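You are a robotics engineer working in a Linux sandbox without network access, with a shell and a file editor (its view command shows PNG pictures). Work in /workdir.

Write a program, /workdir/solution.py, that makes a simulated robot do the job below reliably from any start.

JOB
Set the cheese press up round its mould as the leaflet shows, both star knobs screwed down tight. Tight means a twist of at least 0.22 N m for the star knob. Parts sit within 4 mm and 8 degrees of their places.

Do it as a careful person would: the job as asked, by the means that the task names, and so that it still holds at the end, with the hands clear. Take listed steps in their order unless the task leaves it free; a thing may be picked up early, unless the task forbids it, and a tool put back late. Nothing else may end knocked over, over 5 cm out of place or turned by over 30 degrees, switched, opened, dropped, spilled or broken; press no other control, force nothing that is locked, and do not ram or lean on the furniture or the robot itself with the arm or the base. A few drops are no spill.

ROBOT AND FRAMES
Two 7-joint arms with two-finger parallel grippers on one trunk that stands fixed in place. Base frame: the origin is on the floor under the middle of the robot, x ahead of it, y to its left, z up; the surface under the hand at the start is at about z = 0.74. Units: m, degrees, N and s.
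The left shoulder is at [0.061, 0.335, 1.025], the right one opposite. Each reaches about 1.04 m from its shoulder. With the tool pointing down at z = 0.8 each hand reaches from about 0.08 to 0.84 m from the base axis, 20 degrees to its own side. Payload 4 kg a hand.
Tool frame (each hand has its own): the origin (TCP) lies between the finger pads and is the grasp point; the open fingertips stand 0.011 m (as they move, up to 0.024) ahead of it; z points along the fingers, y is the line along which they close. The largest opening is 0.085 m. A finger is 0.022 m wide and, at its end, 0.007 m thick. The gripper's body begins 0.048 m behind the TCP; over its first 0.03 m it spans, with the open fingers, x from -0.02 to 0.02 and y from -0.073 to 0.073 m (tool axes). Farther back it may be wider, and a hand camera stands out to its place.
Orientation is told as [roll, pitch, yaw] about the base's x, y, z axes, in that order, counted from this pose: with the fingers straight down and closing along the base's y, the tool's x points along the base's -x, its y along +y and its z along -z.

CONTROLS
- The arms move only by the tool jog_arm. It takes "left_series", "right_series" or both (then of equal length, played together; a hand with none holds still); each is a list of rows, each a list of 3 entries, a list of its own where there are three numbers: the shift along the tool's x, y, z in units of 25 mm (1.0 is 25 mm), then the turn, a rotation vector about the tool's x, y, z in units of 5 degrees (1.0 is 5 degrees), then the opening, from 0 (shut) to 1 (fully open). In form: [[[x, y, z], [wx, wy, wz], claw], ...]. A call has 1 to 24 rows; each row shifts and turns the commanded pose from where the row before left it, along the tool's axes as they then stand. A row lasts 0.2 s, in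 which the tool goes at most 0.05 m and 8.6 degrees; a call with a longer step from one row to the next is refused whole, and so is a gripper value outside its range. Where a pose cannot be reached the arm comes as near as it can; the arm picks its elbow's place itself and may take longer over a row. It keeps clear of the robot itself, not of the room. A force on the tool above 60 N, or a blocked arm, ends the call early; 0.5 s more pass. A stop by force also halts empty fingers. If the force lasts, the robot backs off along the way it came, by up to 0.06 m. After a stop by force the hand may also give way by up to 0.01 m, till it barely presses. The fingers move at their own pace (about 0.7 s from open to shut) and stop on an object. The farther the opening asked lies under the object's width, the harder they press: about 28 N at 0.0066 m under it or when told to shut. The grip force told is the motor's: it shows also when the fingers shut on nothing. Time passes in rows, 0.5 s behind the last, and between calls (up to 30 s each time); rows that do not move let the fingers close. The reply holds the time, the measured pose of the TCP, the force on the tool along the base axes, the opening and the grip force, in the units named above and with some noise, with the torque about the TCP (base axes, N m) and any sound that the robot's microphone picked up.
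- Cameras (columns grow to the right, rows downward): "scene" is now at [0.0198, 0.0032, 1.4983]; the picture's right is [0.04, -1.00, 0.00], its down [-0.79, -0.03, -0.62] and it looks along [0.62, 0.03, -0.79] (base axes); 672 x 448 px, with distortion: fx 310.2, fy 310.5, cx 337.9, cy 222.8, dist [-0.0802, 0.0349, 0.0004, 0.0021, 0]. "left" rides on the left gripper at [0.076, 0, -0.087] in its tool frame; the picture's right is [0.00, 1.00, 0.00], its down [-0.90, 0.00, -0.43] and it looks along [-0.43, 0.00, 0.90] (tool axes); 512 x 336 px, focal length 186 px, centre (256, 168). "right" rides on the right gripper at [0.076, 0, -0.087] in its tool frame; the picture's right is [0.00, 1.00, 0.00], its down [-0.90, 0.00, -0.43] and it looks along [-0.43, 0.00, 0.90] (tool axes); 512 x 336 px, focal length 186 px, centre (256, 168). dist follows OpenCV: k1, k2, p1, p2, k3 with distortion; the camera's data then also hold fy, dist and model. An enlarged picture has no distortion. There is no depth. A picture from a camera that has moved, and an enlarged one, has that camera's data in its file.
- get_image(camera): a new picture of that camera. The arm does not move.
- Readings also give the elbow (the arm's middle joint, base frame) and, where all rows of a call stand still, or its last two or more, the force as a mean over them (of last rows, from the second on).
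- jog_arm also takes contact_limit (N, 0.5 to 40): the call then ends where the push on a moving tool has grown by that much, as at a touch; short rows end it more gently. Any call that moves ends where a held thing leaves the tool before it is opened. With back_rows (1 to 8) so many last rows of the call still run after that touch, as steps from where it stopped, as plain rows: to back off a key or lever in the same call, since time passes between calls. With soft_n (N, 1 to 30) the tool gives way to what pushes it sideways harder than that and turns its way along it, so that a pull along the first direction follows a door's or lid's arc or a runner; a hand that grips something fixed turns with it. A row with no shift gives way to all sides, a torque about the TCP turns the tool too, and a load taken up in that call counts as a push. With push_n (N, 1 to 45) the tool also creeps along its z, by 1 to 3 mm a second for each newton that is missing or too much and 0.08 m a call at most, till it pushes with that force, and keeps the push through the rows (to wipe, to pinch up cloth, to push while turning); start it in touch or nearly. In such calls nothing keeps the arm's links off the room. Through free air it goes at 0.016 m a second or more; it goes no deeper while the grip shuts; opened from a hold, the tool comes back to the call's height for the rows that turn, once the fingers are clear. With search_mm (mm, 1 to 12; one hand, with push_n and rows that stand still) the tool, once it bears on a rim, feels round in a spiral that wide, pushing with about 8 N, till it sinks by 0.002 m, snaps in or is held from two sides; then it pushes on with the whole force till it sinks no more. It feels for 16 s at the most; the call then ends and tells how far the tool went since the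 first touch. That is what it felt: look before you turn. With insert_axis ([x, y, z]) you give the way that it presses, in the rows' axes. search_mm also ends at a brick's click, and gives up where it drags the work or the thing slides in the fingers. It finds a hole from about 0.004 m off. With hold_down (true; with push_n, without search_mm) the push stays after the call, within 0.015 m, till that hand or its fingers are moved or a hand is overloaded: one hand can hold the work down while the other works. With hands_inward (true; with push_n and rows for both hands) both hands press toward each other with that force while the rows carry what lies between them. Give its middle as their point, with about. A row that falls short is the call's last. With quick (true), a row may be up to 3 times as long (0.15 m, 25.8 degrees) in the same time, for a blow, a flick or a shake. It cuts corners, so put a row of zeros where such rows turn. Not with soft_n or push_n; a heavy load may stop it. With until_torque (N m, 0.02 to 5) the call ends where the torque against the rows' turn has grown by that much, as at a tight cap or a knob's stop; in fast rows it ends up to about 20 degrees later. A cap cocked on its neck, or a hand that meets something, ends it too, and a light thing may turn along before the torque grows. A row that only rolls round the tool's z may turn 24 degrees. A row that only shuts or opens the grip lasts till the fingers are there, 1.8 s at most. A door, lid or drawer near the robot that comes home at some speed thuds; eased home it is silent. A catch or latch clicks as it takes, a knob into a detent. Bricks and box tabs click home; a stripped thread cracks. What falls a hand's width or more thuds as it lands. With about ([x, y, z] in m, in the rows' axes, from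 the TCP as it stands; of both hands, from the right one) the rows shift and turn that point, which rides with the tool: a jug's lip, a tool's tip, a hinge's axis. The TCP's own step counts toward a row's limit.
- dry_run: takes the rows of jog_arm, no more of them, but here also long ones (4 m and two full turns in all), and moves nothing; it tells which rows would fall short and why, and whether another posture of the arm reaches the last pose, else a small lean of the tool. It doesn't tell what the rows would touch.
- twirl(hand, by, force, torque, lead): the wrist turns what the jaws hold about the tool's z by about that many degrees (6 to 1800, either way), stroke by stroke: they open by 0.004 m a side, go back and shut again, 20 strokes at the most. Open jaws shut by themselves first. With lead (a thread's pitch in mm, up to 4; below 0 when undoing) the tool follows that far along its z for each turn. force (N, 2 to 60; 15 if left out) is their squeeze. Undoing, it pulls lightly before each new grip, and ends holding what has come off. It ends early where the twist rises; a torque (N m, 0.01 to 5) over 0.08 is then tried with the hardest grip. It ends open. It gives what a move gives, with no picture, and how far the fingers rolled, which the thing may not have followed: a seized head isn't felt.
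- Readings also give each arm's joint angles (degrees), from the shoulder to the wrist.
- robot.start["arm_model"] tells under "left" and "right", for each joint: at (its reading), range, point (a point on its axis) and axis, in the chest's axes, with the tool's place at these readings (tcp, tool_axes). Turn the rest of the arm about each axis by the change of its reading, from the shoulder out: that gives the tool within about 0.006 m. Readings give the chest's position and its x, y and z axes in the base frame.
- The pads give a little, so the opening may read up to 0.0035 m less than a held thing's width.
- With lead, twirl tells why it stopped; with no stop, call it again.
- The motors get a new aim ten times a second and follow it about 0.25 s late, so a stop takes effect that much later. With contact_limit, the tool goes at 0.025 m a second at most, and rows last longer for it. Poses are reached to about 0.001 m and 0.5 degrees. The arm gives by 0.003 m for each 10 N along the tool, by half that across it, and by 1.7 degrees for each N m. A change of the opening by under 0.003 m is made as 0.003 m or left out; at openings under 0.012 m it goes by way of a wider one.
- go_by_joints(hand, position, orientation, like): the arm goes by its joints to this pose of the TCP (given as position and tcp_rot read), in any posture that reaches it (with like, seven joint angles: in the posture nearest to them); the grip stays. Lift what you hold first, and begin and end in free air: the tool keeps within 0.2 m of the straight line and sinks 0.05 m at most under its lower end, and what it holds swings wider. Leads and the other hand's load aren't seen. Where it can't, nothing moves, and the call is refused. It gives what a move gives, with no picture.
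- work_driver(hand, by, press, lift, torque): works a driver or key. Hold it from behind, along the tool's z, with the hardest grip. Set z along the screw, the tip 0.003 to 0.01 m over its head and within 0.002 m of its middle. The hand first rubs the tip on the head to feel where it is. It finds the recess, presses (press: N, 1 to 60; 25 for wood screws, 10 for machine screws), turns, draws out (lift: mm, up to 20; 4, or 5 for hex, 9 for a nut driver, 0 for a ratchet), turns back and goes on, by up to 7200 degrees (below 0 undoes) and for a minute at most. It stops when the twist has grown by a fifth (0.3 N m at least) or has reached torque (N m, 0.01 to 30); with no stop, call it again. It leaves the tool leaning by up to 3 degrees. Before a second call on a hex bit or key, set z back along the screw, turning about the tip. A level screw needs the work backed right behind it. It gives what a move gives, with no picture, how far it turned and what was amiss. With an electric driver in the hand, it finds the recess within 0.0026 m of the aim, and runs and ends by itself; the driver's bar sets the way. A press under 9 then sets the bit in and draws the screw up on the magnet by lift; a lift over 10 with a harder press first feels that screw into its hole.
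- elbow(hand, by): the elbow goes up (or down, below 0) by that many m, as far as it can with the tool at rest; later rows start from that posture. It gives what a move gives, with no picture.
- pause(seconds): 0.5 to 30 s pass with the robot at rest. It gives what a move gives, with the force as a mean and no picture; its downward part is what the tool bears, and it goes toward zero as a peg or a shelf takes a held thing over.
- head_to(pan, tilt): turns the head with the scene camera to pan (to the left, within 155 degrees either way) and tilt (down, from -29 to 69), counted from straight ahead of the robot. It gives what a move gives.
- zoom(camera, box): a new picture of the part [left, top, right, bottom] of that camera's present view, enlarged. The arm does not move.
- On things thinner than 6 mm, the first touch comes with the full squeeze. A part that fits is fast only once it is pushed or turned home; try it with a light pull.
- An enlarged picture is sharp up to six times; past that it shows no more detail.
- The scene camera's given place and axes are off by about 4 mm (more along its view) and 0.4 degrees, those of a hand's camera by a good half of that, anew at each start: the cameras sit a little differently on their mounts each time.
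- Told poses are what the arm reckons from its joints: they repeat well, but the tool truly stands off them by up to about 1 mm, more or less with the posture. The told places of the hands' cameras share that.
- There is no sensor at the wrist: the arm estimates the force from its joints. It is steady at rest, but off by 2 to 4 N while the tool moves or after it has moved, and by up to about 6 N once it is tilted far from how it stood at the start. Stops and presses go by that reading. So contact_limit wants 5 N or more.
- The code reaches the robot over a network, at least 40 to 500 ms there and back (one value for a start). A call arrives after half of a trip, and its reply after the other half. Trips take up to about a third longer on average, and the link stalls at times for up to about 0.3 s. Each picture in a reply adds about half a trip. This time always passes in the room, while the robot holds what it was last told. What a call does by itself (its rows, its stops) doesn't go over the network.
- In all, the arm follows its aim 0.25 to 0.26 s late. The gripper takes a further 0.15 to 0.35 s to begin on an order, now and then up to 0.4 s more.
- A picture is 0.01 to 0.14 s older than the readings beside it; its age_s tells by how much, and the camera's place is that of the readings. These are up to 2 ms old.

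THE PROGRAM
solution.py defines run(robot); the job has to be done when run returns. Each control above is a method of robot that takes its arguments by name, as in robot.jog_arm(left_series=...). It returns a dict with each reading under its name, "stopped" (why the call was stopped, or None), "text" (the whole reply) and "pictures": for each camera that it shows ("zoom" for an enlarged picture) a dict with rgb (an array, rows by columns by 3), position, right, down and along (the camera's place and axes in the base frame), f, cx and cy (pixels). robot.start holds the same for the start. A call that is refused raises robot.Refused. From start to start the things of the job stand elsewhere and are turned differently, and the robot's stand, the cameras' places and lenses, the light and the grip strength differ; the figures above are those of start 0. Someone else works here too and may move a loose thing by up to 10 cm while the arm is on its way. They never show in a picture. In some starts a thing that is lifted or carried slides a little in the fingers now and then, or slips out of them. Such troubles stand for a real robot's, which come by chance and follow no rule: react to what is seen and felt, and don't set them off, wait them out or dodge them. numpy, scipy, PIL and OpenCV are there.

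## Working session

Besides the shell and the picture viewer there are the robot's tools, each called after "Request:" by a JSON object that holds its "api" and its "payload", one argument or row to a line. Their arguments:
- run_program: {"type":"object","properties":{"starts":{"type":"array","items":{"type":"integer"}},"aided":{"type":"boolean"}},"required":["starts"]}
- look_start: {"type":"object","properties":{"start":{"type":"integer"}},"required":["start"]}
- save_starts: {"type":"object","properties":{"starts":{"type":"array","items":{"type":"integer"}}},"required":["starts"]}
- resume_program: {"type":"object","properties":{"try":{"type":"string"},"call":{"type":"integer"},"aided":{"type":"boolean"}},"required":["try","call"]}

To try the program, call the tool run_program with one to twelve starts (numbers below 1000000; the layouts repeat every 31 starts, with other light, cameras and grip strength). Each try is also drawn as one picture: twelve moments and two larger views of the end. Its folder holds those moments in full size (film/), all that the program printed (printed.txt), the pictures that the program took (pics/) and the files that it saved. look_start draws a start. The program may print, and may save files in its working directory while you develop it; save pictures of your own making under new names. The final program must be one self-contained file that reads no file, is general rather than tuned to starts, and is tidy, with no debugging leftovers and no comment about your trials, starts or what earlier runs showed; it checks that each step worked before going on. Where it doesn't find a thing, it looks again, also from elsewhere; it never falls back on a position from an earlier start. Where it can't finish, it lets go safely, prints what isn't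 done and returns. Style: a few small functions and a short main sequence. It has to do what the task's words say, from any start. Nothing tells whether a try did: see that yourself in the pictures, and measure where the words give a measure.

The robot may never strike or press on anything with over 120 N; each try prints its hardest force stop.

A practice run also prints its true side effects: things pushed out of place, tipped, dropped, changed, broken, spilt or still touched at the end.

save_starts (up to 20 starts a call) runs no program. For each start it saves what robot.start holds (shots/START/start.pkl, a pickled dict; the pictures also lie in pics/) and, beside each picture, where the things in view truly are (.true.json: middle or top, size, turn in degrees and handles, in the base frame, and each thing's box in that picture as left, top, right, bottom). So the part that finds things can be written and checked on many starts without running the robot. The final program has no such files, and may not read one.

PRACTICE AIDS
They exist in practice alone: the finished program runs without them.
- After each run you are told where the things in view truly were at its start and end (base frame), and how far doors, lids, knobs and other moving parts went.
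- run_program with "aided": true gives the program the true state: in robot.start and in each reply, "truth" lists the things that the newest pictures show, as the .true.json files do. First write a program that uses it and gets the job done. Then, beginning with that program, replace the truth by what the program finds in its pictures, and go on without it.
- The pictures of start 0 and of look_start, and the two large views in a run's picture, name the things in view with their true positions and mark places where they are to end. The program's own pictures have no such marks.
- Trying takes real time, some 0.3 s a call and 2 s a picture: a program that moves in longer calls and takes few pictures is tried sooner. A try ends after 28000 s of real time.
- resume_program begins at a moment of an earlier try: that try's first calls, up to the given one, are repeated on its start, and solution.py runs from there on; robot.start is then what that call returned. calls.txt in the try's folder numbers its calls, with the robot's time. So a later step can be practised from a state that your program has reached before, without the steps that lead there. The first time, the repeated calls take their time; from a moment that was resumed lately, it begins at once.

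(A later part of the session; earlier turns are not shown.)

```bash
cd /workdir/dev; cat f_plan.py g_find.py z_dev.py x1.py
```

```text
# ---------------------------------------------------------------- planning

def gaps(shape, pose, parts):
    """The room between the shape at that pose and each of the parts near it."""
    found = [99]
    for part in parts:
        into = inv(part.pose) @ pose
        if shape.distance(apply(inv(pose), part.middle)) < part.radius + 20:
            found.append(min(part.shape.distance(apply(into, shape.edges[::2, :3])).min(),
                             shape.distance(apply(inv(into), part.shape.edges[::2, :3])).min()))
    return np.array(found)


def crowding(width, pose, parts):
    room = gaps(gripper(width), pose, parts)
    return np.inf if room.min() < .6 else (np.maximum(1 - room / 10, 0) ** 2).sum() * 2


def backed_off(pose, distance):
    """The tool drawn back upward in the plane of its pads."""
    return nudged(pose, distance * unit(Z - pose[:3, 1] * pose[2, 1]))


def opened(part):
    return min(part.width + 13, OPEN)


def cheapest(options, extra, bound=np.inf):
    """The (cost, choice) with the lowest cost once the costly extra(choice) is added."""
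    best = bound, None
    for cost, choice in sorted(options, key=lambda option: option[0]):
        if cost >= best[0]:
            break
        best = min(best, (cost + extra(choice), choice), key=lambda option: option[0])
    return best


def best_spin(arm, part, pose, spin, grip, rise, others, bound):
    """The cheapest tool pose for this grip on the part at that pose, with room to rise."""
    def extra(tool):
        cost = max(crowding(width, tool, others) for width in (part.width, opened(part)))
        return cost if cost == np.inf else cost + max(crowding(opened(part), backed_off(tool, height), others)
                                                      for height in np.arange(20, rise, 20))

    tools = [pose @ turn(by * Z) @ grip @ frame(-fingertip(part.width) * Z) for by in range(0, 360, spin)]
    return cheapest([(arm.strain(tool) + arm.strain(raised(tool, rise)), tool) for tool in tools], extra, bound)


def plan_carry(arms, part, seat, rise, others):
    """The arm, the part's pose and the tool poses with which to take the part and to put it on its seat."""
    best = np.inf, None
    for (cost, grip), arm, pose in product(sorted(part.grips, key=lambda g: g[0]), arms, part.twins()):
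        cost += max(-arm.side * pose[1, 3], 0) / 100 + .5 * (arm is not arms[0])
        taking, take = best_spin(arm, part, pose, part.spin, grip, 45, others, best[0] - cost)
        if take is not None:
            putting, put = best_spin(arm, part, seat, part.spin, grip, rise, others, best[0] - cost - taking)
            if put is not None:
                best = cost + taking + putting, (arm, pose, take, put)
    note("plan", part.name, best[0], best[1] and (best[1][0].name, angle(best[1][2][:3, 2], -Z), angle(best[1][3][:3, 2], -Z), best[1][0].twist(best[1][2]), best[1][0].twist(best[1][3])))  #DEV
    if best[1] is None:
        raise Trouble(f"no way was found to carry the {part.name}")
    return best[1]


def swung(tool, pivot, by):
    """The tool turned clockwise about the upright through the pivot."""
    return frame(pivot) @ turn(-by * Z) @ frame(-pivot) @ tool


def plan_strokes(arms, knob, sink, others):
    """The arm, the tool pose that starts each stroke on a knob that will sink so far, and the stroke's angle."""
    pivot, options = knob.pose[:3, 3], []
    for (cost, grip), arm in product(knob.grips, arms):
        first = knob.pose @ grip @ frame(-fingertip(knob.width) * Z)
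        tools = [swung(first, pivot, by) for by in range(0, 630, 15)]
        strains = [arm.strain(tool) for tool in tools]
        cost += .5 * (arm is not arms[0])
        options += [(cost + 40 / count + max(strains[i:i + count + 1]), (arm, tools[i:i + count + 1]))
                    for i, count in product(range(24), (2, 6, 10, 14, 18))]

    def extra(choice):
        return max(crowding(opened(knob), raised(tool, -sink), others) for tool in choice[1][::2])

    cost, choice = cheapest(options, extra)
    if choice is None:
        raise Trouble("no way was found to turn the knob")
    arm, tools = choice
    note("strokes", cost, arm.name, angle(tools[0][:3, 2], -Z), arm.twist(tools[0]), 15 * (len(tools) - 1))  #DEV
    return arm, tools[0], 15 * (len(tools) - 1)


def within_reach(arm, pose):
    wrist = apply(pose, -WRIST * Z) - arm.shoulder
    return nudged(pose, -unit(wrist) * max(np.linalg.norm(wrist) - 723, 0))


def bulk(arm):
    shape = gripper(round(max(arm.width, arm.opening)))
    return shape + arm.load.shape.placed(arm.hold) if arm.load else shape


def rise_clear(arm, others):
    """Draw the hand and its load up out of whatever is round them."""
    height = next((h for h in range(0, 200, 10) if gaps(bulk(arm), raised(arm.aim, h), others).min() > 12), 200)
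    if height:
        arm.move(within_reach(arm, raised(arm.aim, height)), step=10)


def travel(arm, goal, others):
    """Go to the goal over the lowest level that is clear of everything, and of any loose part that was moved."""
    shape, ends = bulk(arm), (arm.aim, goal)
    wanted = min(20, *(gaps(shape, end, others).min() - 2 for end in ends))
    lowest = min(end[2, 3] for end in ends)
    if np.linalg.norm((goal - arm.aim)[:2, 3]) > 80:
        lowest = max(lowest, *(BOARD + 72 + end[2, 3] - apply(end, shape.edges[:, :3])[:, 2].min() for end in ends))
    best = -np.inf, None
    for level in np.arange(lowest, 1150, 25):
        corners = [arm.aim, *(raised(end, max(level - end[2, 3], 0)) for end in ends), goal]
        poses = [within_reach(arm, pose) for pose in arm.route(corners, 25)] + [goal]
        room = min(gaps(shape, pose, others).min() for pose in poses)
        best = max(best, (room, poses), key=lambda option: option[0])
        if room >= wanted:
            break
    if best[0] < wanted: note("    TIGHT travel", best[0], wanted)  #DEV
    if not arm.follow(best[1] + [goal] * 2):
        raise Trouble(f"the {arm.name} arm was stopped on its way")


def viewpoints(arm, part, others, count, apart):
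    """Tool poses whose camera sees the part aslant, twisted so far apart from each other."""
    middle, twists = part.middle, []
    outward = unit((middle - arm.shoulder) * (1, 1, 0))
    poses = [hand_pose(middle, lean * np.cross(outward, Z), twist) @ frame(-(part.radius * .7 + back) * Z)
             for lean, twist, back in product((0, 15, 30, 45), range(0, 360, 20), (55, 85, 130))]

    def sight(pose):
        return (pose @ MOUNT)[:3, 3] - middle

    def hindrance(pose):
        ray = middle + np.linspace(.15, 1, 30)[:, None] * sight(pose)
        if gaps(gripper(OPEN), pose, [part, *others]).min() < 18:
            return np.inf
        return sum(5 for other in others if other.distance(ray).min() < 8)

    for _ in range(count):
        options = [(arm.strain(pose) + abs(arm.twist(pose) - arm.twist(arm.pose)) / 200 + np.linalg.norm(sight(pose)) / 40
                    + angle(pose[:3, 2], -Z) / 50, pose) for pose in poses
                   if 19 < angle(sight(pose), Z) < 55 and all(abs(arm.twist(pose) - twist) > apart for twist in twists)]
        pose = cheapest(options, hindrance)[1]
        if pose is not None:
            twists.append(arm.twist(pose))
            yield pose


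# ---------------------------------------------------------------- finding things

def mosaic(robot, camera, lens, f, top):
    """One large view put together from enlarged pieces of the camera's picture, from that slope downward."""
    pieces = [zoom(robot, camera, lens, np.array([x, top + y, 1]), .2) for x, y in product((-.55, 0, .55), (.19, .54))]
    size, centre = (int(1.64 * f), int(.73 * f)), np.array([.82, -top]) * f
    total = np.full((*size[::-1], 4), 1e-6, np.float32)
    for piece in pieces:
        weight = np.outer(*(np.bartlett(n) for n in piece["rgb"].shape[:2]))[..., None]
        scale = f / piece["f"]
        shift = centre - .5 - scale * (np.array([piece["cx"], piece["cy"]]) - .5)
        total += cv2.warpAffine(np.dstack([piece["rgb"] * weight, weight]), np.c_[scale * np.eye(2), shift], size)
    picture = dict(pieces[0], rgb=(total[..., :3] / total[..., 3:]).astype(np.uint8), f=f, cx=centre[0], cy=centre[1])
    return View(picture, camera_pose(picture), faint=.45)


def grey_on_wood(view, guesses, shifts, rim):
    """The shifted guess whose rim, a function of a margin, best parts grey inside from wood outside."""
    red, _, blue = np.moveaxis(np.log(view.rgb.astype(np.float32) + 8), 2, 0)
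    warmth = cv2.GaussianBlur(red - blue, (0, 0), 4)
    values = np.array([[sample(warmth, view.project(apply(pose, rim(margin)), shifts)).mean(1) for pose in guesses]
                       for margin in (7, -7)])
    i, j = np.unravel_index((values[0] - values[1]).argmax(), values.shape[1:])
    return nudged(guesses[i], shifts[j]), values[0, i, j] - values[1, i, j]


def polyline(*corners):
    return np.vstack([np.linspace(a, b, 16) for a, b in zip(corners, corners[1:])])


def find_board(view):
    """The board's pose as this view has it, and how clearly it shows."""
    def rim(margin):
        corners = (1, 1), (1, -1), (-1, -1), (-1, 1), (1, 1)
        return polyline(*(((390 + margin) * x, (150 + margin) * y, 10) for x, y in corners))

    guesses = [frame((610, 0, TABLE)) @ turn(yaw * Z) for yaw in range(80, 101)]
    pose, contrast = grey_on_wood(view, guesses, grid((180, 240, 0), 4), rim)
    return refine(make_board().shape, pose, [view], stiff(3, .3), (5, 4, 3, 2, 2, 1.5)), contrast


def find_leaflet(view, board):
    def rim(margin):
        return polyline(*(((210 + margin) * x, 0, z) for x, z in ((1, 90), (1, -margin), (-1, -margin), (-1, 90))))

    guesses = [board.pose @ frame((0, -190, 0)) @ turn(yaw * Z) @ turn(20 * X) for yaw in range(-10, 11, 2)]
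    return grey_on_wood(view, guesses, grid((60, 180, 0), 4), rim)[0]


def tones(view, board):
    """Each pixel's redness, blueness, brightness and busyness against the board's grey."""
    logs = np.log(view.rgb.astype(np.float32) + 8)
    greys = sample(logs, view.project(apply(board.pose, grid((370, 130, 0), 10) + 10 * Z))[:, None])[:, 0]
    r, g, b = np.moveaxis(logs - np.median(greys[greys.min(1) > 2.5], axis=0), 2, 0)
    return np.dstack([r - g, b - g, g, np.abs(g - cv2.GaussianBlur(g, (0, 0), 2))])


def attitudes(part, pose, tilts):
    """The part turned about its middle by each of the tilts, toward every side that it can lean to."""
    upright, bar = frame(apply(pose, part.height / 2 * Z)) @ turn(heading(pose[:3, 0]) * Z), part.spin == 180
    spins = (-2, 0, 2) if bar else {"knob": (0, 20, 40), "spring": (0, 120, 240)}.get(part.name, (0,))
    poses = []
    for tilt, spin in product(tilts, spins):
        for way in range(0, 360, 360 if tilt % 180 == 0 else 180 if bar else 60 if tilt < 20 else 30):
            leaning = turn(way * Z) @ turn(tilt * X) @ turn(-way * Z)
            poses.append(upright @ (turn(spin * Z) @ leaning if bar else leaning @ turn(spin * Z)) @ frame(-part.height / 2 * Z))
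    return poses


def set_down(part, pose, view, board):
    """The pose moved along the line of sight until the part is down on the board or the table."""
    points = apply(pose, part.shape.edges[:, :3])
    under = np.where(board.distance(points * (1, 1, 0) + (BOARD - 1) * Z) < 0, BOARD, TABLE)
    sight = apply(pose, part.height / 2 * Z) - view.pose[:3, 3]
    return nudged(pose, sight * (under - points[:, 2]).max() / sight[2])


def likely_places(part, view, board, known, step):
    """The places on the table whose colour may be the part's and that no known part takes up, with their likeness."""
    places = apply(board.pose, grid((550, 255, 0), step) + (0, -30, 10 + min(part.height / 2, 20)))
    spots = view.project(places)[:, None]
    free = np.ones(view.rgb.shape[:2], np.uint8)
    for other in known:
        corners = view.project(apply(other.pose, other.shape.edges[:, :3])).clip(-9999, 9999)
        cv2.fillConvexPoly(free, cv2.convexHull(corners.astype(np.int32)), 0)
    likeness = sample(free, spots)[:, 0].astype(float)
    if part.name in TONES:
        spread = min(part.width, 28) / 4 * view.scale(view.on_level(view.centre, BOARD))
        seen = sample(cv2.GaussianBlur(tones(view, board), (0, 0), spread), spots)[:, 0]
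        likeness *= np.exp(-(((seen - TONES[part.name]) / (.2, .25, .65, .13)) ** 2).sum(1))
    return places[likeness > .12], likeness[likeness > .12]


def sighting(part, view, board, known):
    """The (score, pose) of the best likeness of the part in this view."""
    step, bar = max(2, part.radius / 20), part.spin == 180
    places, likeness = likely_places(part, view, board, known, step)
    found = [(0, None)]
    if len(places):
        anchor = frame(view.on_level(view.centre, BOARD), board.pose[:3, :3])
        shifts = (places - anchor[:3, 3]) * (1, 1, 0)
        guesses = [anchor @ turn(yaw * Z) for yaw in (range(-90, 90, 5) if bar else (0, 20, 40))]
        values = matches(part.shape, guesses, [view], shifts, step * .8)
        for i, tilt in product(peaks(values.max(0) + .12 * likeness, shifts, min(part.radius, 30), 4), part.tilts):
            guess = nudged(guesses[values[:, i].argmax()], shifts[i])
            poses = [set_down(part, pose, view, board) for pose in attitudes(part, guess, [tilt])]
            near = grid((75 if bar else 10, 12, 0), 1.5, guess[:3, :3])
            pose, score = locate(part.shape, poses, [view], near, stiff((9, 9, 2), 3), 1.5, 2)
            found.append((score - tilt / 600 + .3 * likeness[i] + values[:, i].max(), pose))
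    return max(found, key=lambda option: option[0])


import pickle, time  #DEV
DEV = dict(t0=time.time(), n=0, sim=0, shots=[], truth=None, verbose=False)
np.set_printoptions(precision=2, suppress=True, linewidth=170)


def fmt(x):
    if isinstance(x, (float, np.floating)): return f"{x:.2f}"
    if isinstance(x, tuple): return "(" + " ".join(fmt(y) for y in x) + ")"
    return str(x)


def note(*a):
    line = f"[{DEV['sim']:.0f} r{time.time() - DEV['t0']:.0f} c{time.process_time():.0f}] " + " ".join(fmt(x) for x in a)
    open("log.txt", "a").write(line + "\n")


def dev_call(arm, control, arguments, reply):
    DEV["sim"] = reply["time_s"]
    extra = [l for l in reply["text"].split("\n") if "sound" in l or "crack" in l or "thud" in l or "click" in l]
    if extra: note("  SOUND", extra)
    if reply["stopped"]: note("  STOP", arm.name, control, reply["stopped"][:95], arm.pose[:3, 3], arm.force)
    elif DEV["verbose"]: note("  ", arm.name, control, arm.pose[:3, 3], arm.force, arm.moment, arm.opening)


def dev_shot(tag, views, fits, k=2):
    """fits: list of (shape, pose)"""
    for view in views:
        im = cv2.resize(view.rgb, None, fx=k, fy=k, interpolation=cv2.INTER_CUBIC)
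        for (shape, pose), col in zip(fits, [(0, 255, 0), (255, 0, 255), (0, 255, 255), (255, 255, 0)] * 9):
            for u in view.outline(shape, pose)[1]:
                cv2.circle(im, tuple(np.round((u + .5) * k - .5).astype(int).tolist()), 1, col, -1)
        DEV["n"] += 1
        cv2.imwrite(f"v{DEV['n']:03d}_{tag.replace(' ', '_')}.jpg", im[:, :, ::-1], [cv2.IMWRITE_JPEG_QUALITY, 88])
        with open("views.pkl", "ab") as f:
            pickle.dump(dict(n=DEV["n"], tag=tag, png=cv2.imencode(".png", view.rgb)[1], f=view.f, cx=view.centre[0] + .5, cy=view.centre[1] + .5,
                             pose=view.pose, tool=getattr(view, "tool", None), fits=[p for _, p in fits], opening=getattr(view, "opening", None)), f)


def dev_truth(bench, arm):
    T = bench.robot.get_image(camera=arm.name).get("truth") if bench.robot.start.get("truth") else []
    note("   truth", [(t["name"][-4:], t["centre"], t["yaw"], t.get("tilt")) for t in T if "knob" in t["name"] and t["centre"][2] > .85 or "base" in t["name"]])


def run(robot):
    bench = Bench(Counted(robot))
    try:
        for arm in bench.arms:
            unfold(arm)
        persist(partial(find_all, bench), "the press was not found")
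        save_state(bench, "ready")
        for step in bench.steps:
            assemble(bench, step)
            save_state(bench, step.part.name)
        persist(partial(screw_down, bench), "the knobs could not be tightened")
        note("DONE")
    except Trouble as trouble:
        print("Not done:", trouble)
        note("FAILED", trouble)
    free_hand(bench)
    bench.use(None)
    print("real", time.time() - DEV["t0"], "cpu", time.process_time())
```

```bash
cd /workdir/dev; cat h_job.py
```

```text
# ---------------------------------------------------------------- the bench

@dataclass
class Step:
    """The part goes at x along the host, z above the base's underside, through a mouth at that height."""
    part: Part
    host: Part
    x: float
    z: float
    mouth: float

    def seat(self, base):
        x, y, _ = apply(self.host.pose, self.x * X)
        return frame((x, y, base.pose[2, 3] + self.z)) @ turn(heading(base.pose[:3, 0]) * Z)


class Bench:
    """The robot and all that it knows of the things on the table."""

    def __init__(self, robot):
        self.robot = robot
        self.arms = [Arm(robot, "left", 1), Arm(robot, "right", -1)]
        self.board, self.leaflet, self.base = make_board(), make_leaflet(), make_base()
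        base, tray, mould, follower = self.base, make_tray(), make_mould(), make_follower()
        pale, rods = make_bar("pale bar", 14, 4.37), (ROD_X, -ROD_X)
        self.steps = [Step(tray, base, 0, 20, 25),
                      Step(mould, tray, 0, 24.8, 28.5),
                      Step(follower, mould, 0, 54.3, 74.8),
                      Step(make_pusher(), follower, 0, 62.5, 86.3),
                      Step(pale, base, 0, 96.5, ROD_TOP),
                      *(Step(make_cup(), base, x, 110.5, ROD_TOP) for x in rods),
                      *(Step(make_spring(), base, x, 114.5, ROD_TOP) for x in rods),
                      Step(make_pin(), pale, 0, 100.5, 110.5),
                      Step(make_bar("dark bar", 12, 5), base, 0, 144.5, ROD_TOP),
                      *(Step(make_knob(), base, x, KNOB_SEAT + PITCH * TURNS, ROD_TOP) for x in rods)]
        self.things = [self.board, self.leaflet, base, *(step.part for step in self.steps)]
        self.seated, self.working, self.head_fix = [], None, np.eye(4)

    def others(self, *skipped):
        return [thing for thing in self.things if thing.pose is not None and thing not in skipped]

    def use(self, arm):
        """Send the arm that worked last out of the way, unless it is this one."""
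        if self.working not in (arm, None):
            travel(self.working, parked(self.working), self.others(self.working.load))
        self.working = arm
        self.arms.sort(key=lambda other: other is not arm)

    def shift(self, things, change):
        for thing in things:
            thing.pose = change @ thing.pose

    def shift_base(self, pose):
        self.shift([self.base, *self.seated], pose @ inv(self.base.pose))

    def look(self, arm, part, point=None, radius=None):
        """A close view of the part, or of a point in its axes."""
        point = part.middle if point is None else apply(part.pose, point)
        return arm.look(point, radius or part.radius * .8 + 16).past(self.others(part, self.board), part)


def parked(arm):
    return hand_pose((300, 600 * arm.side, 1050), (0, 0, 0), -60 * arm.side)


def level(pose, z):
    return frame((*pose[:2, 3], z)) @ turn(heading(pose[:3, 0]) * Z)


# ---------------------------------------------------------------- looking

def overview(bench):
    """What the head sees, with both arms out of its way."""
    bench.use(None)
    view = mosaic(bench.robot, "scene", bench.robot.start["pictures"]["scene"], 1100, -.32)
    view.pose = bench.head_fix @ view.pose
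    return view


def side_view(bench, arm):
    """What this hand sees from high over its end of the board."""
    bench.use(arm)
    over = apply(bench.board.pose, (330 * arm.side, 40, 330))
    travel(arm, within_reach(arm, hand_pose(over, (0, 0, 0), 90 * arm.side)), bench.others())
    view = mosaic(bench.robot, arm.name, arm.lens, 550, -.66)
    view.pose = arm.pose @ arm.mount
    return view


def survey(bench, view):
    """Find every loose part."""
    known = [bench.leaflet, *bench.seated]
    for name in TONES:
        parts, poses = [part for part in bench.things if part.name == name and part not in bench.seated], []
        for part in parts:
            score, part.pose = sighting(part, view, bench.board, known)
            note("  survey", name, score, None if part.pose is None else (part.middle, angle(part.pose[:3, 2], Z)))  #DEV
            if part.pose is not None:
                known.append(part)
                poses.append(part.pose)
        for part, pose in zip_longest(parts, sorted(poses, key=lambda pose: -pose[1, 3])):
            part.pose = pose
    dev_shot("survey", [view], [(thing.shape, thing.pose) for thing in bench.others()], 1)  #DEV


def look_from_the_sides(bench, part):
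    known = [bench.leaflet, *bench.seated]
    views = [side_view(bench, arm) for arm in list(bench.arms)]
    score, part.pose = max((sighting(part, view, bench.board, known) for view in views), key=lambda option: option[0])
    note("  sides", part.name, score, None if part.pose is None else part.middle)  #DEV
    dev_shot("sides", views, [] if part.pose is None else [(part.shape, part.pose)], 1)  #DEV


def bedded(pose):
    """The pose set exactly flat on the table, the board or the board's rests, if it nearly is."""
    for z in (TABLE, BOARD, BOARD + 8):
        if abs(pose[2, 3] - z) < 2.5 and angle(pose[:3, 2], Z) < 2.5:
            return level(pose, z)
    return pose


def inspect(bench, part):
    """Measure a part from close by, from two sides."""
    if part.pose is None:
        raise Trouble(f"the {part.name} is not to be seen")
    arm = min(bench.arms, key=lambda arm: np.linalg.norm(part.middle - arm.shoulder) - 60 * (arm is bench.working))
    bench.use(arm)
    views = []
    for pose in viewpoints(arm, part, bench.others(part), 2, 75):
        travel(arm, pose, bench.others())
        views.append(bench.look(arm, part, radius=part.radius * .8 + 22))
    if not views:
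        raise Trouble(f"the {part.name} is out of reach")
    fits = [locate(part.shape, attitudes(part, part.pose, [tilt]), views, grid((15, 12, 9), 1.5), stiff(10, 8), 1.5, 3)
            for tilt in part.tilts]
    note("  tilts", [(round(float(angle(p[:3, 2], Z))), round(float(s), 2)) for p, s in fits])  #DEV
    pose = max(fits, key=lambda fit: fit[1])[0]
    spins = {"knob": range(0, 60, 12), "spring": range(0, 360, 30)}.get(part.name, [0])
    pose, score = locate(part.shape, [pose @ turn(spin * Z) for spin in spins], views, grid((2, 2, 3), .7), stiff(10, (10, 10, 5)), .8)
    note("inspect", part.name, score, len(views), pose[:3, 3], angle(pose[:3, 2], Z), apply(pose, part.height / 2 * Z) - part.middle)  #DEV
    dev_shot("see " + part.name, views, [(part.shape, pose)])  #DEV
    if score < .28:
        raise Trouble(f"the {part.name} is not where it was seen")
    return bedded(pose)


def unfold(arm):
    """Bring the arm into its working posture, and make sure of its camera."""
    calibrated = arm.calibrate()
    arm.move(raised(arm.aim, max(1080 - arm.aim[2, 3], 0)))
    arm.call("go_by_joints", hand=arm.name, position=[.3, .6 * arm.side, 1.05], orientation=[0, 0, 90 * arm.side],
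             like=[-40, 35, -35, 95, 20, 60, 90])
    calibrated or arm.calibrate()


def find_all(bench, attempt):
    """Find the board, level the head's view by it, and find what is on it."""
    bench.robot.head_to(pan=(0, 6, -6)[attempt % 3], tilt=50 - 4 * (attempt // 3))
    bench.head_fix = np.eye(4)
    view = overview(bench)
    seen, contrast = find_board(view)
    if contrast < .15:
        raise Trouble("the parts board is not to be seen")
    bench.board.pose = level(seen, TABLE)
    bench.head_fix = bench.board.pose @ inv(seen)
    view.pose = bench.head_fix @ view.pose
    bench.leaflet.pose = find_leaflet(view, bench.board)
    note("board", contrast, bench.board.pose[:3, 3], heading(bench.board.pose[:3, 0]), bench.leaflet.pose[:3, 3])  #DEV
    bench.base.pose = level(sighting(bench.base, view, bench.board, [bench.leaflet])[1], BOARD)
    survey(bench, view)
    bench.base.pose = level(inspect(bench, bench.base), BOARD)


def find_base(bench, view):
    """Measure the base anew, looking for it in the view if it is not where it was."""
    try:
        pose = inspect(bench, bench.base)
    except Trouble:
        bench.shift_base(level(sighting(bench.base, view, bench.board, [bench.leaflet])[1], BOARD))
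        pose = inspect(bench, bench.base)
    bench.shift_base(level(pose, BOARD))


# ---------------------------------------------------------------- carrying

def take(bench, arm, part, tool):
    bench.use(arm)
    arm.width = opened(part)
    travel(arm, backed_off(tool, 35), bench.others())
    view = bench.look(arm, part)
    pose, score = locate(part.shape, [part.pose], [view], grid((3, 3, 0), .7), stiff(1, .5))
    note("check", part.name, score, difference(pose, part.pose))  #DEV
    dev_shot("check " + part.name, [view], [(part.shape, pose)])  #DEV
    if score < .2:
        raise Trouble(f"the {part.name} is no longer there")
    if not arm.move(tool, step=5, contact_limit=8):
        raise Trouble(f"the fingers met something beside the {part.name}")
    arm.grip(part.width - 8)
    note("grip", part.name, arm.opening, arm.force, difference(arm.pose, tool))  #DEV
    if not max(part.width - 4, 1.2) < arm.opening < part.width + 5:
        raise Trouble(f"the fingers missed the {part.name}")
    arm.load, arm.hold, arm.source = part, inv(tool) @ part.pose, tool
    rise_clear(arm, bench.others(part))


def measure_load(arm):
    """Find how the part sits between the fingers."""
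    part, pinch = arm.load, frame((fingertip(arm.load.width) - 7) * Z)
    part.pose = arm.pose @ arm.hold
    spots = [(part.middle, part.radius + 9)]
    if part.spin == 180:
        spots = [(apply(part.pose, (x, 0, 10)), 32) for x in (0, 80 * np.sign(arm.hold[0, 0]))]
    views = [arm.look(*spot) for spot in spots]
    tool = views[0].tool
    shape, axes = part.shape.placed(inv(pinch) @ arm.hold), tool[:3, :3]
    droops, play, spreads = ((0,), 0, ((1, .1, .5), (.7, 2, .7))) if part.name != "tray" else ((-2, 0, 2, 4), 2, (3, 3))
    fits = []
    for swings, reach in ((0, -3, 3), (4, play, 6)), ((0, -4, 4, -8, 8, -13, 13), (10, play, 12)):
        guesses = [tool @ pinch @ turn((x, y, 0)) for x, y in product(droops, swings)]
        fits.append(locate(shape, guesses, views, grid(reach, .7, axes), stiff(*spreads, axes), .8, 8))
        if fits[-1][1] > .48:
            break
    pose, score = max(fits, key=lambda fit: fit[1])
    note("held", part.name, score, len(fits), difference(inv(tool @ pinch) @ pose, np.eye(4)), arm.opening)  #DEV
    dev_shot("held " + part.name, views, [(shape, pose)])  #DEV
    if score < .25:
        raise Trouble(f"the {part.name} has shifted in the fingers")
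    arm.hold = inv(tool) @ pose @ inv(pinch) @ arm.hold
    part.pose = tool @ arm.hold


def measure_host(bench, arm, step):
    """Find the place that the held part is to go to."""
    host, is_base = step.host, step.host is bench.base
    spots = [((0, 0, 20), 110) if is_base else ((0, 0, min(host.height, 20)), max(1.3 * step.part.radius, 36))]
    if step.mouth == ROD_TOP:
        near = ROD_X * np.sign(apply(inv(host.pose) @ arm.pose, 76 * X)[0])
        spots.append(((step.x or near, 0, ROD_TOP - 10), 26))
    views = [bench.look(arm, host, *spot) for spot in spots]
    pose, score = locate(host.shape, [host.pose], views, grid((7, 7, 0), .6), stiff((5, 5, .02), (.01, .01, 1 if is_base else .01)))
    note("host", host.name, score, difference(pose, host.pose), apply(inv(bench.base.pose), pose[:3, 3]))  #DEV
    dev_shot("host " + host.name, views, [(host.shape, pose)])  #DEV
    if score < .25:
        raise Trouble(f"the {host.name} is not where it was")
    if is_base:
        bench.shift_base(pose)
    host.pose = pose


def aimed(arm, tool, seat):
    """The tool pose near this one that puts the load exactly on the seat."""
    held = tool @ arm.hold
    tool = turn(unit(np.cross(held[:3, 2], seat[:3, 2])) * angle(held[:3, 2], seat[:3, 2])) @ tool
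    if arm.load.spin == 180:
        tool = turn(((heading(seat[:3, 0]) - heading((tool @ arm.hold)[:3, 0]) + 90) % 180 - 90) * Z) @ tool
    return nudged(tool, seat[:3, 3] - (tool @ arm.hold)[:3, 3])


def lower(arm, goal, mouth):
    """Lower the load through a mouth that lies so far above the goal; gives the height where it was stopped."""
    arm.move(raised(goal, mouth + 20), raised(goal, mouth + 4), step=12)
    note("above", difference(arm.pose, raised(goal, mouth + 4)))  #DEV
    heights = [mouth + 3]
    while heights[-1] > 0:
        heights.append(heights[-1] - (1 if heights[-1] > mouth - 6 else 1.3 if heights[-1] < 12 else 4))
    f0 = arm.force  #DEV
    arm.follow([raised(goal, height) for height in heights], contact_limit=6)
    note("lowered", difference(arm.pose, goal), f0, arm.force, arm.moment)  #DEV
    return arm.pose[2, 3] - goal[2, 3]


def feel_in(arm, goal):
    """Feel round for the opening that the load stands on; gives the height that is left."""
    arm.follow([arm.aim] * 2, push_n=6, search_mm=4, insert_axis=(-arm.pose[2, :3]).tolist())
    note("felt", difference(arm.pose, goal), arm.force, arm.moment)  #DEV
    return arm.pose[2, 3] - goal[2, 3]


def put(bench, arm, step, tool):
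    part, mouth = step.part, step.mouth - step.z
    hover = raised(tool, mouth + 28)
    if step.mouth == ROD_TOP:
        hover = nudged(hover, -35 * X if part.spin == 180 else -15 * unit(tool[:3, 0] * (1, 1, 0)))
    for attempt in range(3):
        travel(arm, hover, bench.others(part))
        measure_load(arm)
        measure_host(bench, arm, step)
        goal = aimed(arm, tool, step.seat(bench.base))
        if lower(arm, goal, mouth) < 2.5 or attempt and feel_in(arm, goal) < 2.5:
            return
        rise_clear(arm, bench.others(part))
    raise Trouble(f"the {part.name} does not go in")


def let_go(arm, part):
    arm.load = None
    arm.grip(opened(part))
    clear = backed_off(arm.aim, 25)
    arm.follow(arm.route([arm.aim, clear], 6) + arm.route([clear, raised(clear, 25)], 13) + [raised(clear, 25)] * 2)


def put_back(bench, arm):
    """Set the load down where it was taken from."""
    part = arm.load
    rise_clear(arm, bench.others(part))
    travel(arm, raised(arm.source, 35), bench.others(part))
    arm.move(arm.source, step=3, contact_limit=6)
    part.pose = arm.pose @ arm.hold
    let_go(arm, part)


def measure_placed(bench, arm, part):
    """The part's pose as the hand above it sees it."""
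    view = bench.look(arm, part)
    pose, score = locate(part.shape, [part.pose], [view], grid((4, 4, 7 if part.name.startswith("spring") else 2), .8), stiff(2, 2))
    note("placed", part.name, score, difference(pose, part.pose), apply(inv(bench.base.pose), pose[:3, 3]), angle(pose[:3, 2], Z))  #DEV
    dev_shot("placed " + part.name, [view], [(part.shape, pose)])  #DEV
    return pose if score > .25 else None


def in_place(bench, step, pose):
    """The pale bar tips down under the first cup or spring, so these may sit low."""
    offset = pose[:3, 3] - step.seat(bench.base)[:3, 3]
    return np.linalg.norm(offset[:2]) < 3.5 and -9 < offset[2] < 2.5 and angle(pose[:3, 2], Z) < 7


def fit_part(bench, step):
    """One attempt to bring the part to its place."""
    part = step.part
    pose = part.pose = inspect(bench, part)
    if not in_place(bench, step, pose):
        rise = step.mouth - step.z + 30
        arm, part.pose, taking, putting = plan_carry(bench.arms, part, step.seat(bench.base), rise, bench.others(part))
        take(bench, arm, part, taking)
        put(bench, arm, step, putting)
        part.pose = arm.pose @ arm.hold
        let_go(arm, part)
        pose = measure_placed(bench, arm, part)
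        if pose is None or not in_place(bench, step, pose):
            pose = inspect(bench, part)
        if not in_place(bench, step, pose):
            raise Trouble(f"the {part.name} does not sit right")
    z = bench.base.pose[2, 3] + step.z
    part.pose = level(pose, min(z, pose[2, 3] + 1) if part.name == "knob" else z)
    bench.seated.append(part)


def free_hand(bench):
    """Let go of whatever the working hand holds, and draw it clear."""
    arm = bench.working
    if arm and arm.load:
        put_back(bench, arm)
    elif arm:
        arm.grip(max(arm.opening, arm.width) + 8)
        rise_clear(arm, bench.others())


def find_again(bench, step, attempt):
    """After a trouble, work out where the part may be now."""
    part, arm, seat = step.part, bench.working, step.seat(bench.base)
    carried = arm and arm.load
    over_seat = arm and not carried and np.linalg.norm((arm.pose - seat)[:2, 3]) < 50
    free_hand(bench)
    if over_seat and attempt % 2:
        part.pose = seat
        return
    view = overview(bench)
    survey(bench, view)
    if carried:
        find_base(bench, view)
    if part.pose is None or attempt in (3, 5):
        look_from_the_sides(bench, part)


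def persist(action, failure):
    """Call the action with the number of the attempt until it gets through."""
    for attempt in range(7):
        try:
            return action(attempt)
        except Trouble as trouble:
            print(f"Trying again: {trouble}.")
            note("TROUBLE", trouble)  #DEV
    raise Trouble(failure)


def assemble(bench, step):
    def action(attempt):
        if attempt:
            find_again(bench, step, attempt)
        fit_part(bench, step)

    persist(action, f"the {step.part.name} could not be put in its place")


# ---------------------------------------------------------------- screwing down

def screwed(pose, pivot, by):
    return raised(swung(pose, pivot, by), -PITCH * by / 360)


class Screwing:
    """A hand at a knob, which it turns stroke by stroke. The angle is the hand's, within the arc open to it."""

    def __init__(self, bench, knob):
        self.bench, self.knob, self.angle = bench, knob, 0
        self.arm, first, self.arc = plan_strokes(bench.arms, knob, self.above(KNOB_SEAT), bench.others(knob))
        self.first = nudged(first, -knob.pose[:3, 3])
        bench.use(self.arm)
        self.arm.width = opened(knob)
        travel(self.arm, backed_off(self.pose(0), 30), bench.others())
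        self.follow_base()
        self.follow_knob(0)
        if not self.arm.move(backed_off(self.pose(0), 25), self.pose(0), step=5, contact_limit=8):
            raise Trouble("the fingers met something beside the knob")

    def above(self, height):
        return self.knob.pose[2, 3] - self.bench.base.pose[2, 3] - height

    def pose(self, angle):
        return nudged(turn(-angle * Z) @ self.first, self.knob.pose[:3, 3])

    def follow_base(self):
        """Find the base anew; gives the angle by which it has turned along."""
        bench, base = self.bench, self.bench.base
        views = [bench.look(self.arm, base, (0, 0, 20), 110)]
        guesses = [swung(base.pose, self.knob.middle, by) for by in range(-3, 19, 3)]
        pose, score = locate(base.shape, guesses, views, grid((6, 6, 0), 1), stiff((5, 5, .02), (.01, .01, 1)), tries=3)
        note("  base", score, difference(pose, base.pose))  #DEV
        dev_shot("base", views, [(base.shape, pose)])  #DEV
        if score < .2:
            raise Trouble("the base is not where it was")
        turned = -difference(pose, base.pose)[5]
        bench.shift_base(pose)
        return turned

    def follow_knob(self, expected):
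        """Find the knob anew; gives the angle, near the one expected, by which it has gone on along its rod."""
        knob, pivot = self.knob, self.knob.middle
        views = [self.bench.look(self.arm, knob)]
        guesses = [screwed(knob.pose, pivot, expected + by) for by in range(-30, 30, 10)]
        pose, score = locate(knob.shape, guesses, views, grid((3, 3, 2), .8), stiff(2, (.05, .05, 10)), tries=3)
        went = expected + (30 - expected - difference(pose, knob.pose)[5]) % 60 - 30
        counted = screwed(knob.pose, pivot, went)
        note("  knob", score, went, difference(pose, counted)[:3], counted[2, 3] - BOARD)  #DEV
        dev_shot("knob", views, [(knob.shape, pose)])  #DEV
        if score < .3:
            raise Trouble("the knob is not where it was")
        knob.pose = level(pose, np.clip(counted[2, 3], pose[2, 3] - 1.5, pose[2, 3] + 1.5))
        return went

    def stroke(self, by, step):
        """Grip, turn and let go; gives how far the hand, the knob and the base went, and whether the twist ended it."""
        arm, knob = self.arm, self.knob
        start = self.angle if self.angle + by <= self.arc else 0
        arm.follow([self.pose(a) for a in spaced(self.angle, start, 8)] + [self.pose(start)])
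        arm.grip(0)
        if not -4 < arm.opening - knob.width < 4:
            raise Trouble("the fingers missed the knob")
        by, gripped = min(by, self.arc), self.pose(start)
        stopped = not arm.follow([screwed(gripped, knob.middle, a) for a in spaced(0, by, step)[1:]], until_torque=.55)
        turned = by / 2 - difference(arm.pose, swung(gripped, knob.middle, by / 2))[5]
        note("turned", turned, stopped, difference(arm.pose, screwed(gripped, knob.middle, turned))[:3], arm.force, arm.moment[2], arm.opening)  #DEV
        self.angle = start + turned
        arm.grip(opened(knob))
        dragged = self.follow_base()
        went = self.follow_knob(turned - dragged)
        dev_truth(self.bench, arm)  #DEV
        return turned, went, dragged, stopped

    def run_down(self, height):
        """Turn the knob briskly down to that height over the base's underside, or until it resists."""
        for _ in range(90):
            left = self.above(height) / PITCH * 360
            if left < 20:
                return
            turned, went, dragged, stopped = self.stroke(left, 8)
            if abs(turned - went) > 22 or dragged > 4:
                return
        raise Trouble("the knob does not run down")

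    def tighten(self):
        """Turn on in short strokes until the knob stands fast against the fingers' whole twist; gives how far it went."""
        total = resisted = 0
        while resisted < 55:
            turned, went, dragged, stopped = self.stroke(20, 2.5)
            total += went
            resisted = 55 if dragged > 4 and went < turned - 4 else 0 if went > 6 else resisted + (30 if stopped else turned)
            if total > 900:
                raise Trouble("the knob does not tighten")
        return total


def screw_down(bench, attempt):
    """The knobs get tight only against each other, so the first waits on the bar for the second."""
    if attempt:
        free_hand(bench)
        find_base(bench, overview(bench))
        for step in bench.steps[-2:]:
            bench.seated = [part for part in bench.seated if part is not step.part]
            assemble(bench, step)
    first, second = (step.part for step in bench.steps[-2:])
    hand = Screwing(bench, first)
    hand.run_down(KNOB_SEAT - .2)
    let_go(hand.arm, first)
    for visit, knob in enumerate([second, first] * 3):
        hand = Screwing(bench, knob)
        hand.run_down(KNOB_SEAT)
        went = hand.tighten()
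        let_go(hand.arm, knob)
        note("TIGHT", visit, went)  #DEV
        if visit and went < 15:
            return
    raise Trouble("the knobs do not stay tight")
```

```bash
cd /workdir; cat dev/lg.sh dev/u.py dev/vm.py dev/st.sh dev/y_aided.py dev/x2.py; grep -n "" runs/026_start36/log.txt | tail -70 | cut -c1-220
```

```text
#!/bin/bash
# lg.sh run : the essentials of each log
for d in /workdir/runs/$1*; do echo "== $(basename $d): $(grep -c . $d/log.txt) lines; $(tail -1 $d/log.txt | cut -c1-80)"; grep -E "TROUBLE|FAILED|STOP|SOUND|OFF|TIGHT|felt|strokes" $d/log.txt | grep -v "torque grew" | sed -E 's/^\[([0-9]+) r[0-9]+ c[0-9]+\] +/\1 /; s/  +/ /g; s/jog_arm stopped in//; s/\((left|right) hand\)//; s/the force on the tool changed by as much as was asked; the comma?n?/contact/' | cut -c1-170; done
"""offline header: exec(open('/workdir/dev/u.py').read())"""
import glob,os,sys,json
sys.path.insert(0,'/workdir/dev')
from mont import mont
for _f in ['a_geom.py','b_view.py','c_fit.py','d_parts.py','e_arm.py','f_plan.py']+sorted(os.path.basename(x) for x in glob.glob('/workdir/dev/g_*.py'))+['h_job.py','z_dev.py','y_aided.py']:
    exec(compile(open('/workdir/dev/'+_f).read(),_f,'exec'))
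def note(*a): print(*[fmt(x) for x in a])
def dev_shot(*a): pass
def load(run):
    p=sorted(glob.glob('/workdir/runs/'+run+'*'))[0]; out={}
    with open(p+'/views.pkl','rb') as f:
        while True:
            try: d=pickle.load(f)
            except EOFError: break
            out[d['n']]=d
    return out
def mk(d,pose=None):
    v=View(dict(d,rgb=cv2.imdecode(d['png'],1)),d['pose'] if pose is None else pose,[] if d['opening'] is None else [fingers(round(d['opening'])).placed(d['tool'])]); v.tool=d['tool']; return v
def draw(v,shape,pose,col=(0,255,0),k=2,im=None):
    if im is None: im=cv2.resize(v.rgb,None,fx=k,fy=k,interpolation=cv2.INTER_CUBIC)
    for u in v.outline(shape,pose)[1]: cv2.circle(im,tuple(np.round((u+.5)*k-.5).astype(int).tolist()),1,col,-1)
    return im
"""vm.py run first last cols width : montage of the run's overlay pictures"""
import sys,glob,cv2,os
sys.path.insert(0,'/workdir/dev')
from mont import mont
run=sorted(glob.glob('/workdir/runs/'+sys.argv[1]+'*'))[0]
F=sorted(glob.glob(run+'/v*.jpg'))
sel=[]
for a in sys.argv[2].split(','):
    if a[0].isdigit():
        lo,_,hi=a.partition('-'); sel+=[f for f in F if int(lo)<=int(os.path.basename(f)[1:4])<=int(hi or lo)]
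    else: sel+=[f for f in F if a in os.path.basename(f)]
mont([cv2.imread(f)[:,:,::-1] for f in sel],'/tmp/m.png',int(sys.argv[3]) if len(sys.argv)>3 else 3,int(sys.argv[4]) if len(sys.argv)>4 else 512,[os.path.basename(f)[:-4] for f in sel])
#!/bin/bash
# st.sh run line : write dev/state.py with that saved state
f=$(ls -d /workdir/runs/$1*|head -1)/states.txt
echo "STATE = $(sed -n ${2}p $f)" > /workdir/dev/state.py
python3 -c "exec(open('/workdir/dev/state.py').read()); print('$f',STATE.get('tag'),'call',STATE.get('call'),'sim',STATE['sim'])"


NAMES = {"base": "cheese press base", "tray": "whey tray", "mould": "filled cheese mould", "follower": "blue follower disc", "pusher block": "pusher block",
         "pale bar": "pale pressure bar", "pin": "red gauge pin", "spring cup": "spring cup", "spring": "steel spring", "dark bar": "dark top bar",
         "knob": "star knob", "board": "grey parts board", "leaflet": "cheese press leaflet"}


def truth_survey(bench, truth):
    truth = sorted(truth, key=lambda t: -t["centre"][1])
    for part in bench.things:
        t = next((t for t in truth if t["name"] == NAMES[part.name]), None)
        if t is None and part.name == "leaflet":
            part.pose = bench.board.pose @ frame((0, -185, 0)) @ turn(20 * X); continue
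        truth.remove(t)
        yaw = t["yaw"] + 180 if part.spin == 180 or part.name == "leaflet" else t["yaw"]
        c = np.array(t["centre"]) * 1000
        part.pose = frame((c[0], c[1], c[2] - t["size"][2] * 500)) @ turn(yaw * Z)
        if part.name == "leaflet":
            part.pose = part.pose @ frame((0, 96, 0)) @ turn(20 * X)


def state(bench):
    return dict(poses=[None if t.pose is None else t.pose.tolist() for t in bench.things], seated=[bench.things.index(p) for p in bench.seated],
                arms=[dict(mount=a.mount.tolist(), width=a.width, off=a.lens_offset.tolist(), lens={k: float(a.lens[k]) for k in ("f", "cx", "cy")},
                           load=a.load and bench.things.index(a.load), hold=None if a.hold is None else a.hold.tolist()) for a in sorted(bench.arms, key=lambda a: a.name)],
                working=bench.working and bench.working.name, sim=DEV["sim"], head_fix=bench.head_fix.tolist(),
                scene={k: float(bench.robot.start["pictures"]["scene"][k]) for k in ("f", "cx", "cy")})


class Counted:
    """Counts calls so that a saved state knows where to resume."""
    def __init__(self, robot, first=0):
        self.robot, self.start, self.Refused, self.n, self.last_move = robot, robot.start, robot.Refused, first, first
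    def __getattr__(self, name):
        def call(**k):
            self.n += 1
            if name not in ("zoom", "get_image", "dry_run"): self.last_move = self.n
            return getattr(self.robot, name)(**k)
        return call


def save_state(bench, tag):
    open("states.txt", "a").write(repr(dict(state(bench), tag=tag, call=bench.robot.last_move)) + "\n")


def resumed(robot, st):
    robot = Counted(robot, st.get("call", 0))
    pics = {n: dict(a["lens"], rgb=np.zeros((336, 512, 3), np.uint8), right=X, down=Y, along=Z, position=Z) for n, a in zip(("left", "right"), st["arms"])}
    pics["scene"] = dict(st.get("scene") or {}, rgb=np.zeros((448, 672, 3), np.uint8))
    robot.start = dict(robot.start, pictures=pics)
    bench = Bench(robot)
    for t, p in zip(bench.things, st["poses"]): t.pose = None if p is None else np.array(p)
    bench.seated = [bench.things[i] for i in st["seated"]]
    for arm, a in zip(bench.arms, st["arms"]):
        arm.mount, arm.width, arm.lens_offset = np.array(a["mount"]), a["width"], np.array(a["off"])
        arm.load = a["load"] and bench.things[a["load"]]; arm.hold = None if a["hold"] is None else np.array(a["hold"])
    bench.working = next((a for a in bench.arms if a.name == st["working"]), None)
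    bench.head_fix = np.array(st["head_fix"])
    return bench


def aided_bench(robot):
    robot = Counted(robot)
    bench = Bench(robot)
    for arm in bench.arms: arm.calibrate(); unfold(arm)
    T = robot.get_image(camera="scene")["truth"]
    T = list(T) + [t for t in robot.start["truth"] if not any(u["name"] == t["name"] and np.allclose(u["centre"], t["centre"], atol=.005) for u in T)]
    truth_survey(bench, T)
    return bench


def run(robot):
    bench = resumed(robot, STATE)
    knobs = [step.part for step in bench.steps[-2:]]
    for knob, total in zip(knobs, (1757.25 - 4, 2040 + 4)):
        knob.pose = screwed(knob.pose, knob.middle, total)
    try:
        screw_down(bench, knobs)
    except Trouble as t:
        note("FAILED", t)
        return
    stack_truth(bench, bench.working)
    for knob in knobs:
        h = Screwing(bench, knob)
        arm = h.arm
        for width in (0, 45):
            arm.follow([h.pose(a) for a in spaced(h.angle, 0, 8)])
            arm.grip(width)
            out = []
            for a in range(4, 76, 4):
                arm.follow([h.pose(a - 2), h.pose(a)])
                out.append((arm.moment[2], arm.opening))
                if a % 24 == 0: dev_truth(bench, arm)
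            h.angle = 72
            out = np.array(out)
            note("slip", width, out[:, 0], out[:, 0].mean(), out[:, 1])
            arm.grip(45)
        let_go(arm, knob)
    stack_truth(bench, bench.working)
    bench.use(None)
67:[288 r451 c88]   survey spring cup 0.98 ([685.99 306.59 753.78] 0.93)
68:[288 r452 c89]   survey spring cup 0.94 ([ 651.46 -129.84  753.37] 1.13)
69:[288 r454 c90]   survey spring 0.90 ([ 786.04 -279.69  761.78] 0.61)
70:[288 r455 c92]   survey spring 0.86 ([659.61 411.71 761.16] 2.73)
71:[316 r481 c95]   tilts [(0, 0.22), (11, 0.22), (31, 0.21)]
72:[316 r482 c96] inspect pale bar 0.22 2 [650.92  68.29 758.06] 1.42 [-3.66 -3.94  8.36]
73:[316 r482 c96] TROUBLE the pale bar is not where it was seen
74:[330 r499 c99]   survey dark bar 1.07 ([581.93  74.28 757.82] 2.33)
75:[330 r502 c101]   survey pale bar 0.74 ([654.63  72.29 756.73] 2.28)
76:[330 r502 c102]   survey pin 0.72 ([ 681.53 -115.49  781.42] 3.23)
77:[330 r504 c104]   survey knob 0.88 ([579.86 335.04 759.23] 1.80)
78:[330 r506 c105]   survey knob 0.87 ([ 678.43 -324.4   758.29] 12.16)
79:[330 r507 c106]   survey spring cup 0.97 ([685.99 306.58 753.77] 0.33)
80:[330 r508 c107]   survey spring cup 0.94 ([ 651.47 -129.86  753.36] 1.09)
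81:[330 r509 c109]   survey spring 0.90 ([ 786.04 -279.67  761.8 ] 0.60)
82:[330 r511 c110]   survey spring 0.86 ([659.58 411.74 761.16] 2.75)
83:[357 r533 c114]   tilts [(3, 0.21), (9, 0.21), (26, 0.2)]
84:[357 r535 c115] inspect pale bar 0.22 2 [653.59  68.5  762.  ] 7.48 [-1.95 -3.83 12.21]
85:[357 r535 c115] TROUBLE the pale bar is not where it was seen
86:[370 r552 c117]   survey dark bar 1.06 ([581.97  74.24 757.76] 2.16)
87:[370 r556 c120]   survey pale bar 0.75 ([654.49  72.08 756.71] 2.21)
88:[370 r556 c120]   survey pin 0.74 ([ 691.61 -117.39  781.56] 1.33)
89:[370 r558 c122]   survey knob 0.87 ([ 678.5  -324.44  758.24] 12.05)
90:[370 r560 c124]   survey knob 0.87 ([579.87 334.97 759.26] 1.84)
91:[370 r561 c125]   survey spring cup 0.97 ([685.96 306.53 753.84] 0.63)
92:[370 r562 c126]   survey spring cup 0.94 ([ 651.44 -129.86  753.39] 1.06)
93:[370 r563 c128]   survey spring 0.89 ([ 786.02 -279.72  761.79] 0.59)
94:[370 r565 c129]   survey spring 0.88 ([662.99 412.3  761.51] 1.32)
95:[403 r595 c132]   sides pale bar 0.43 [ 484.98 -295.33  748.65]
96:[415 r605 c135]   tilts [(1, 0.24), (10, 0.22), (23, 0.21)]
97:[415 r606 c135] inspect pale bar 0.24 2 [ 490.37 -295.8   736.79] 0.70 [ 5.3  -0.49 -4.86]
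98:[415 r606 c135] TROUBLE the pale bar is not where it was seen
99:[424 r619 c138]   survey dark bar 1.07 ([581.94  74.24 757.81] 2.34)
100:[424 r622 c141]   survey pale bar 0.74 ([654.65  72.25 756.72] 2.32)
101:[424 r623 c141]   survey pin 0.72 ([ 686.51 -116.44  781.33] 2.61)
102:[424 r625 c143]   survey knob 0.88 ([ 678.48 -324.43  758.26] 12.05)
103:[424 r627 c145]   survey knob 0.87 ([579.88 334.99 759.24] 1.74)
104:[424 r628 c146]   survey spring cup 0.96 ([686.12 306.62 753.63] 0.58)
105:[424 r630 c147]   survey spring cup 0.91 ([ 650.31 -129.83  753.86] 3.80)
106:[424 r633 c149]   survey spring 0.89 ([ 786.02 -279.6   761.85] 0.17)
107:[424 r635 c151]   survey spring 0.86 ([663.72 413.1  761.58] 1.69)
108:[453 r672 c154]   tilts [(1, 0.23), (13, 0.21), (26, 0.21)]
109:[453 r673 c155] inspect pale bar 0.22 2 [646.93  69.25 758.4 ] 0.84 [-7.82 -2.97  8.69]
110:[453 r673 c155] TROUBLE the pale bar is not where it was seen
111:[466 r691 c158]   survey dark bar 1.07 ([581.87  74.26 757.88] 2.30)
112:[466 r694 c161]   survey pale bar 0.75 ([654.55  72.22 756.71] 2.36)
113:[466 r694 c161]   survey pin 0.72 ([ 691.63 -117.35  781.55] 1.36)
114:[466 r696 c163]   survey knob 0.88 ([ 678.49 -324.41  758.26] 12.07)
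115:[466 r698 c165]   survey knob 0.88 ([579.86 335.01 759.25] 1.75)
116:[466 r700 c166]   survey spring cup 0.97 ([686.02 306.58 753.75] 0.75)
117:[466 r701 c168]   survey spring cup 0.91 ([ 650.43 -129.85  753.78] 3.93)
118:[466 r702 c169]   survey spring 0.87 ([ 788.16 -280.64  761.84] 0.80)
119:[466 r704 c171]   survey spring 0.87 ([663.03 412.19 761.6 ] 1.67)
120:[501 r778 c175]   sides pale bar 0.41 [ 859.78 -144.75  757.22]
121:[514 r798 c178]   tilts [(1, 0.21), (16, 0.26), (27, 0.22)]
122:[514 r799 c178] inspect pale bar 0.26 2 [ 860.26 -146.43  743.53] 15.34 [-1.35 -1.4  -6.94]
123:[514 r799 c179] TROUBLE the pale bar is not where it was seen
124:[528 r825 c181]   survey dark bar 1.06 ([581.89  74.23 757.87] 2.36)
125:[528 r831 c184]   survey pale bar 0.75 ([654.63  72.12 756.64] 2.21)
126:[528 r832 c185]   survey pin 0.72 ([ 686.85 -116.49  781.31] 1.91)
127:[528 r836 c187]   survey knob 0.88 ([579.88 335.   759.23] 1.80)
128:[528 r840 c189]   survey knob 0.87 ([ 678.47 -324.45  758.26] 12.08)
129:[528 r842 c190]   survey spring cup 0.96 ([686.07 306.58 753.7 ] 0.61)
130:[528 r844 c191]   survey spring cup 0.92 ([ 650.38 -129.87  753.84] 3.92)
131:[528 r845 c193]   survey spring 0.89 ([ 786.02 -279.73  761.79] 0.72)
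132:[528 r847 c194]   survey spring 0.88 ([659.63 411.69 761.19] 2.56)
133:[556 r874 c198]   tilts [(2, 0.23), (13, 0.22), (27, 0.2)]
134:[556 r875 c199] inspect pale bar 0.23 2 [651.66  68.13 758.21] 4.17 [-3.46 -3.86  8.55]
135:[556 r875 c199] TROUBLE the pale bar is not where it was seen
136:[556 r875 c199] FAILED the pale bar could not be put in its place
```

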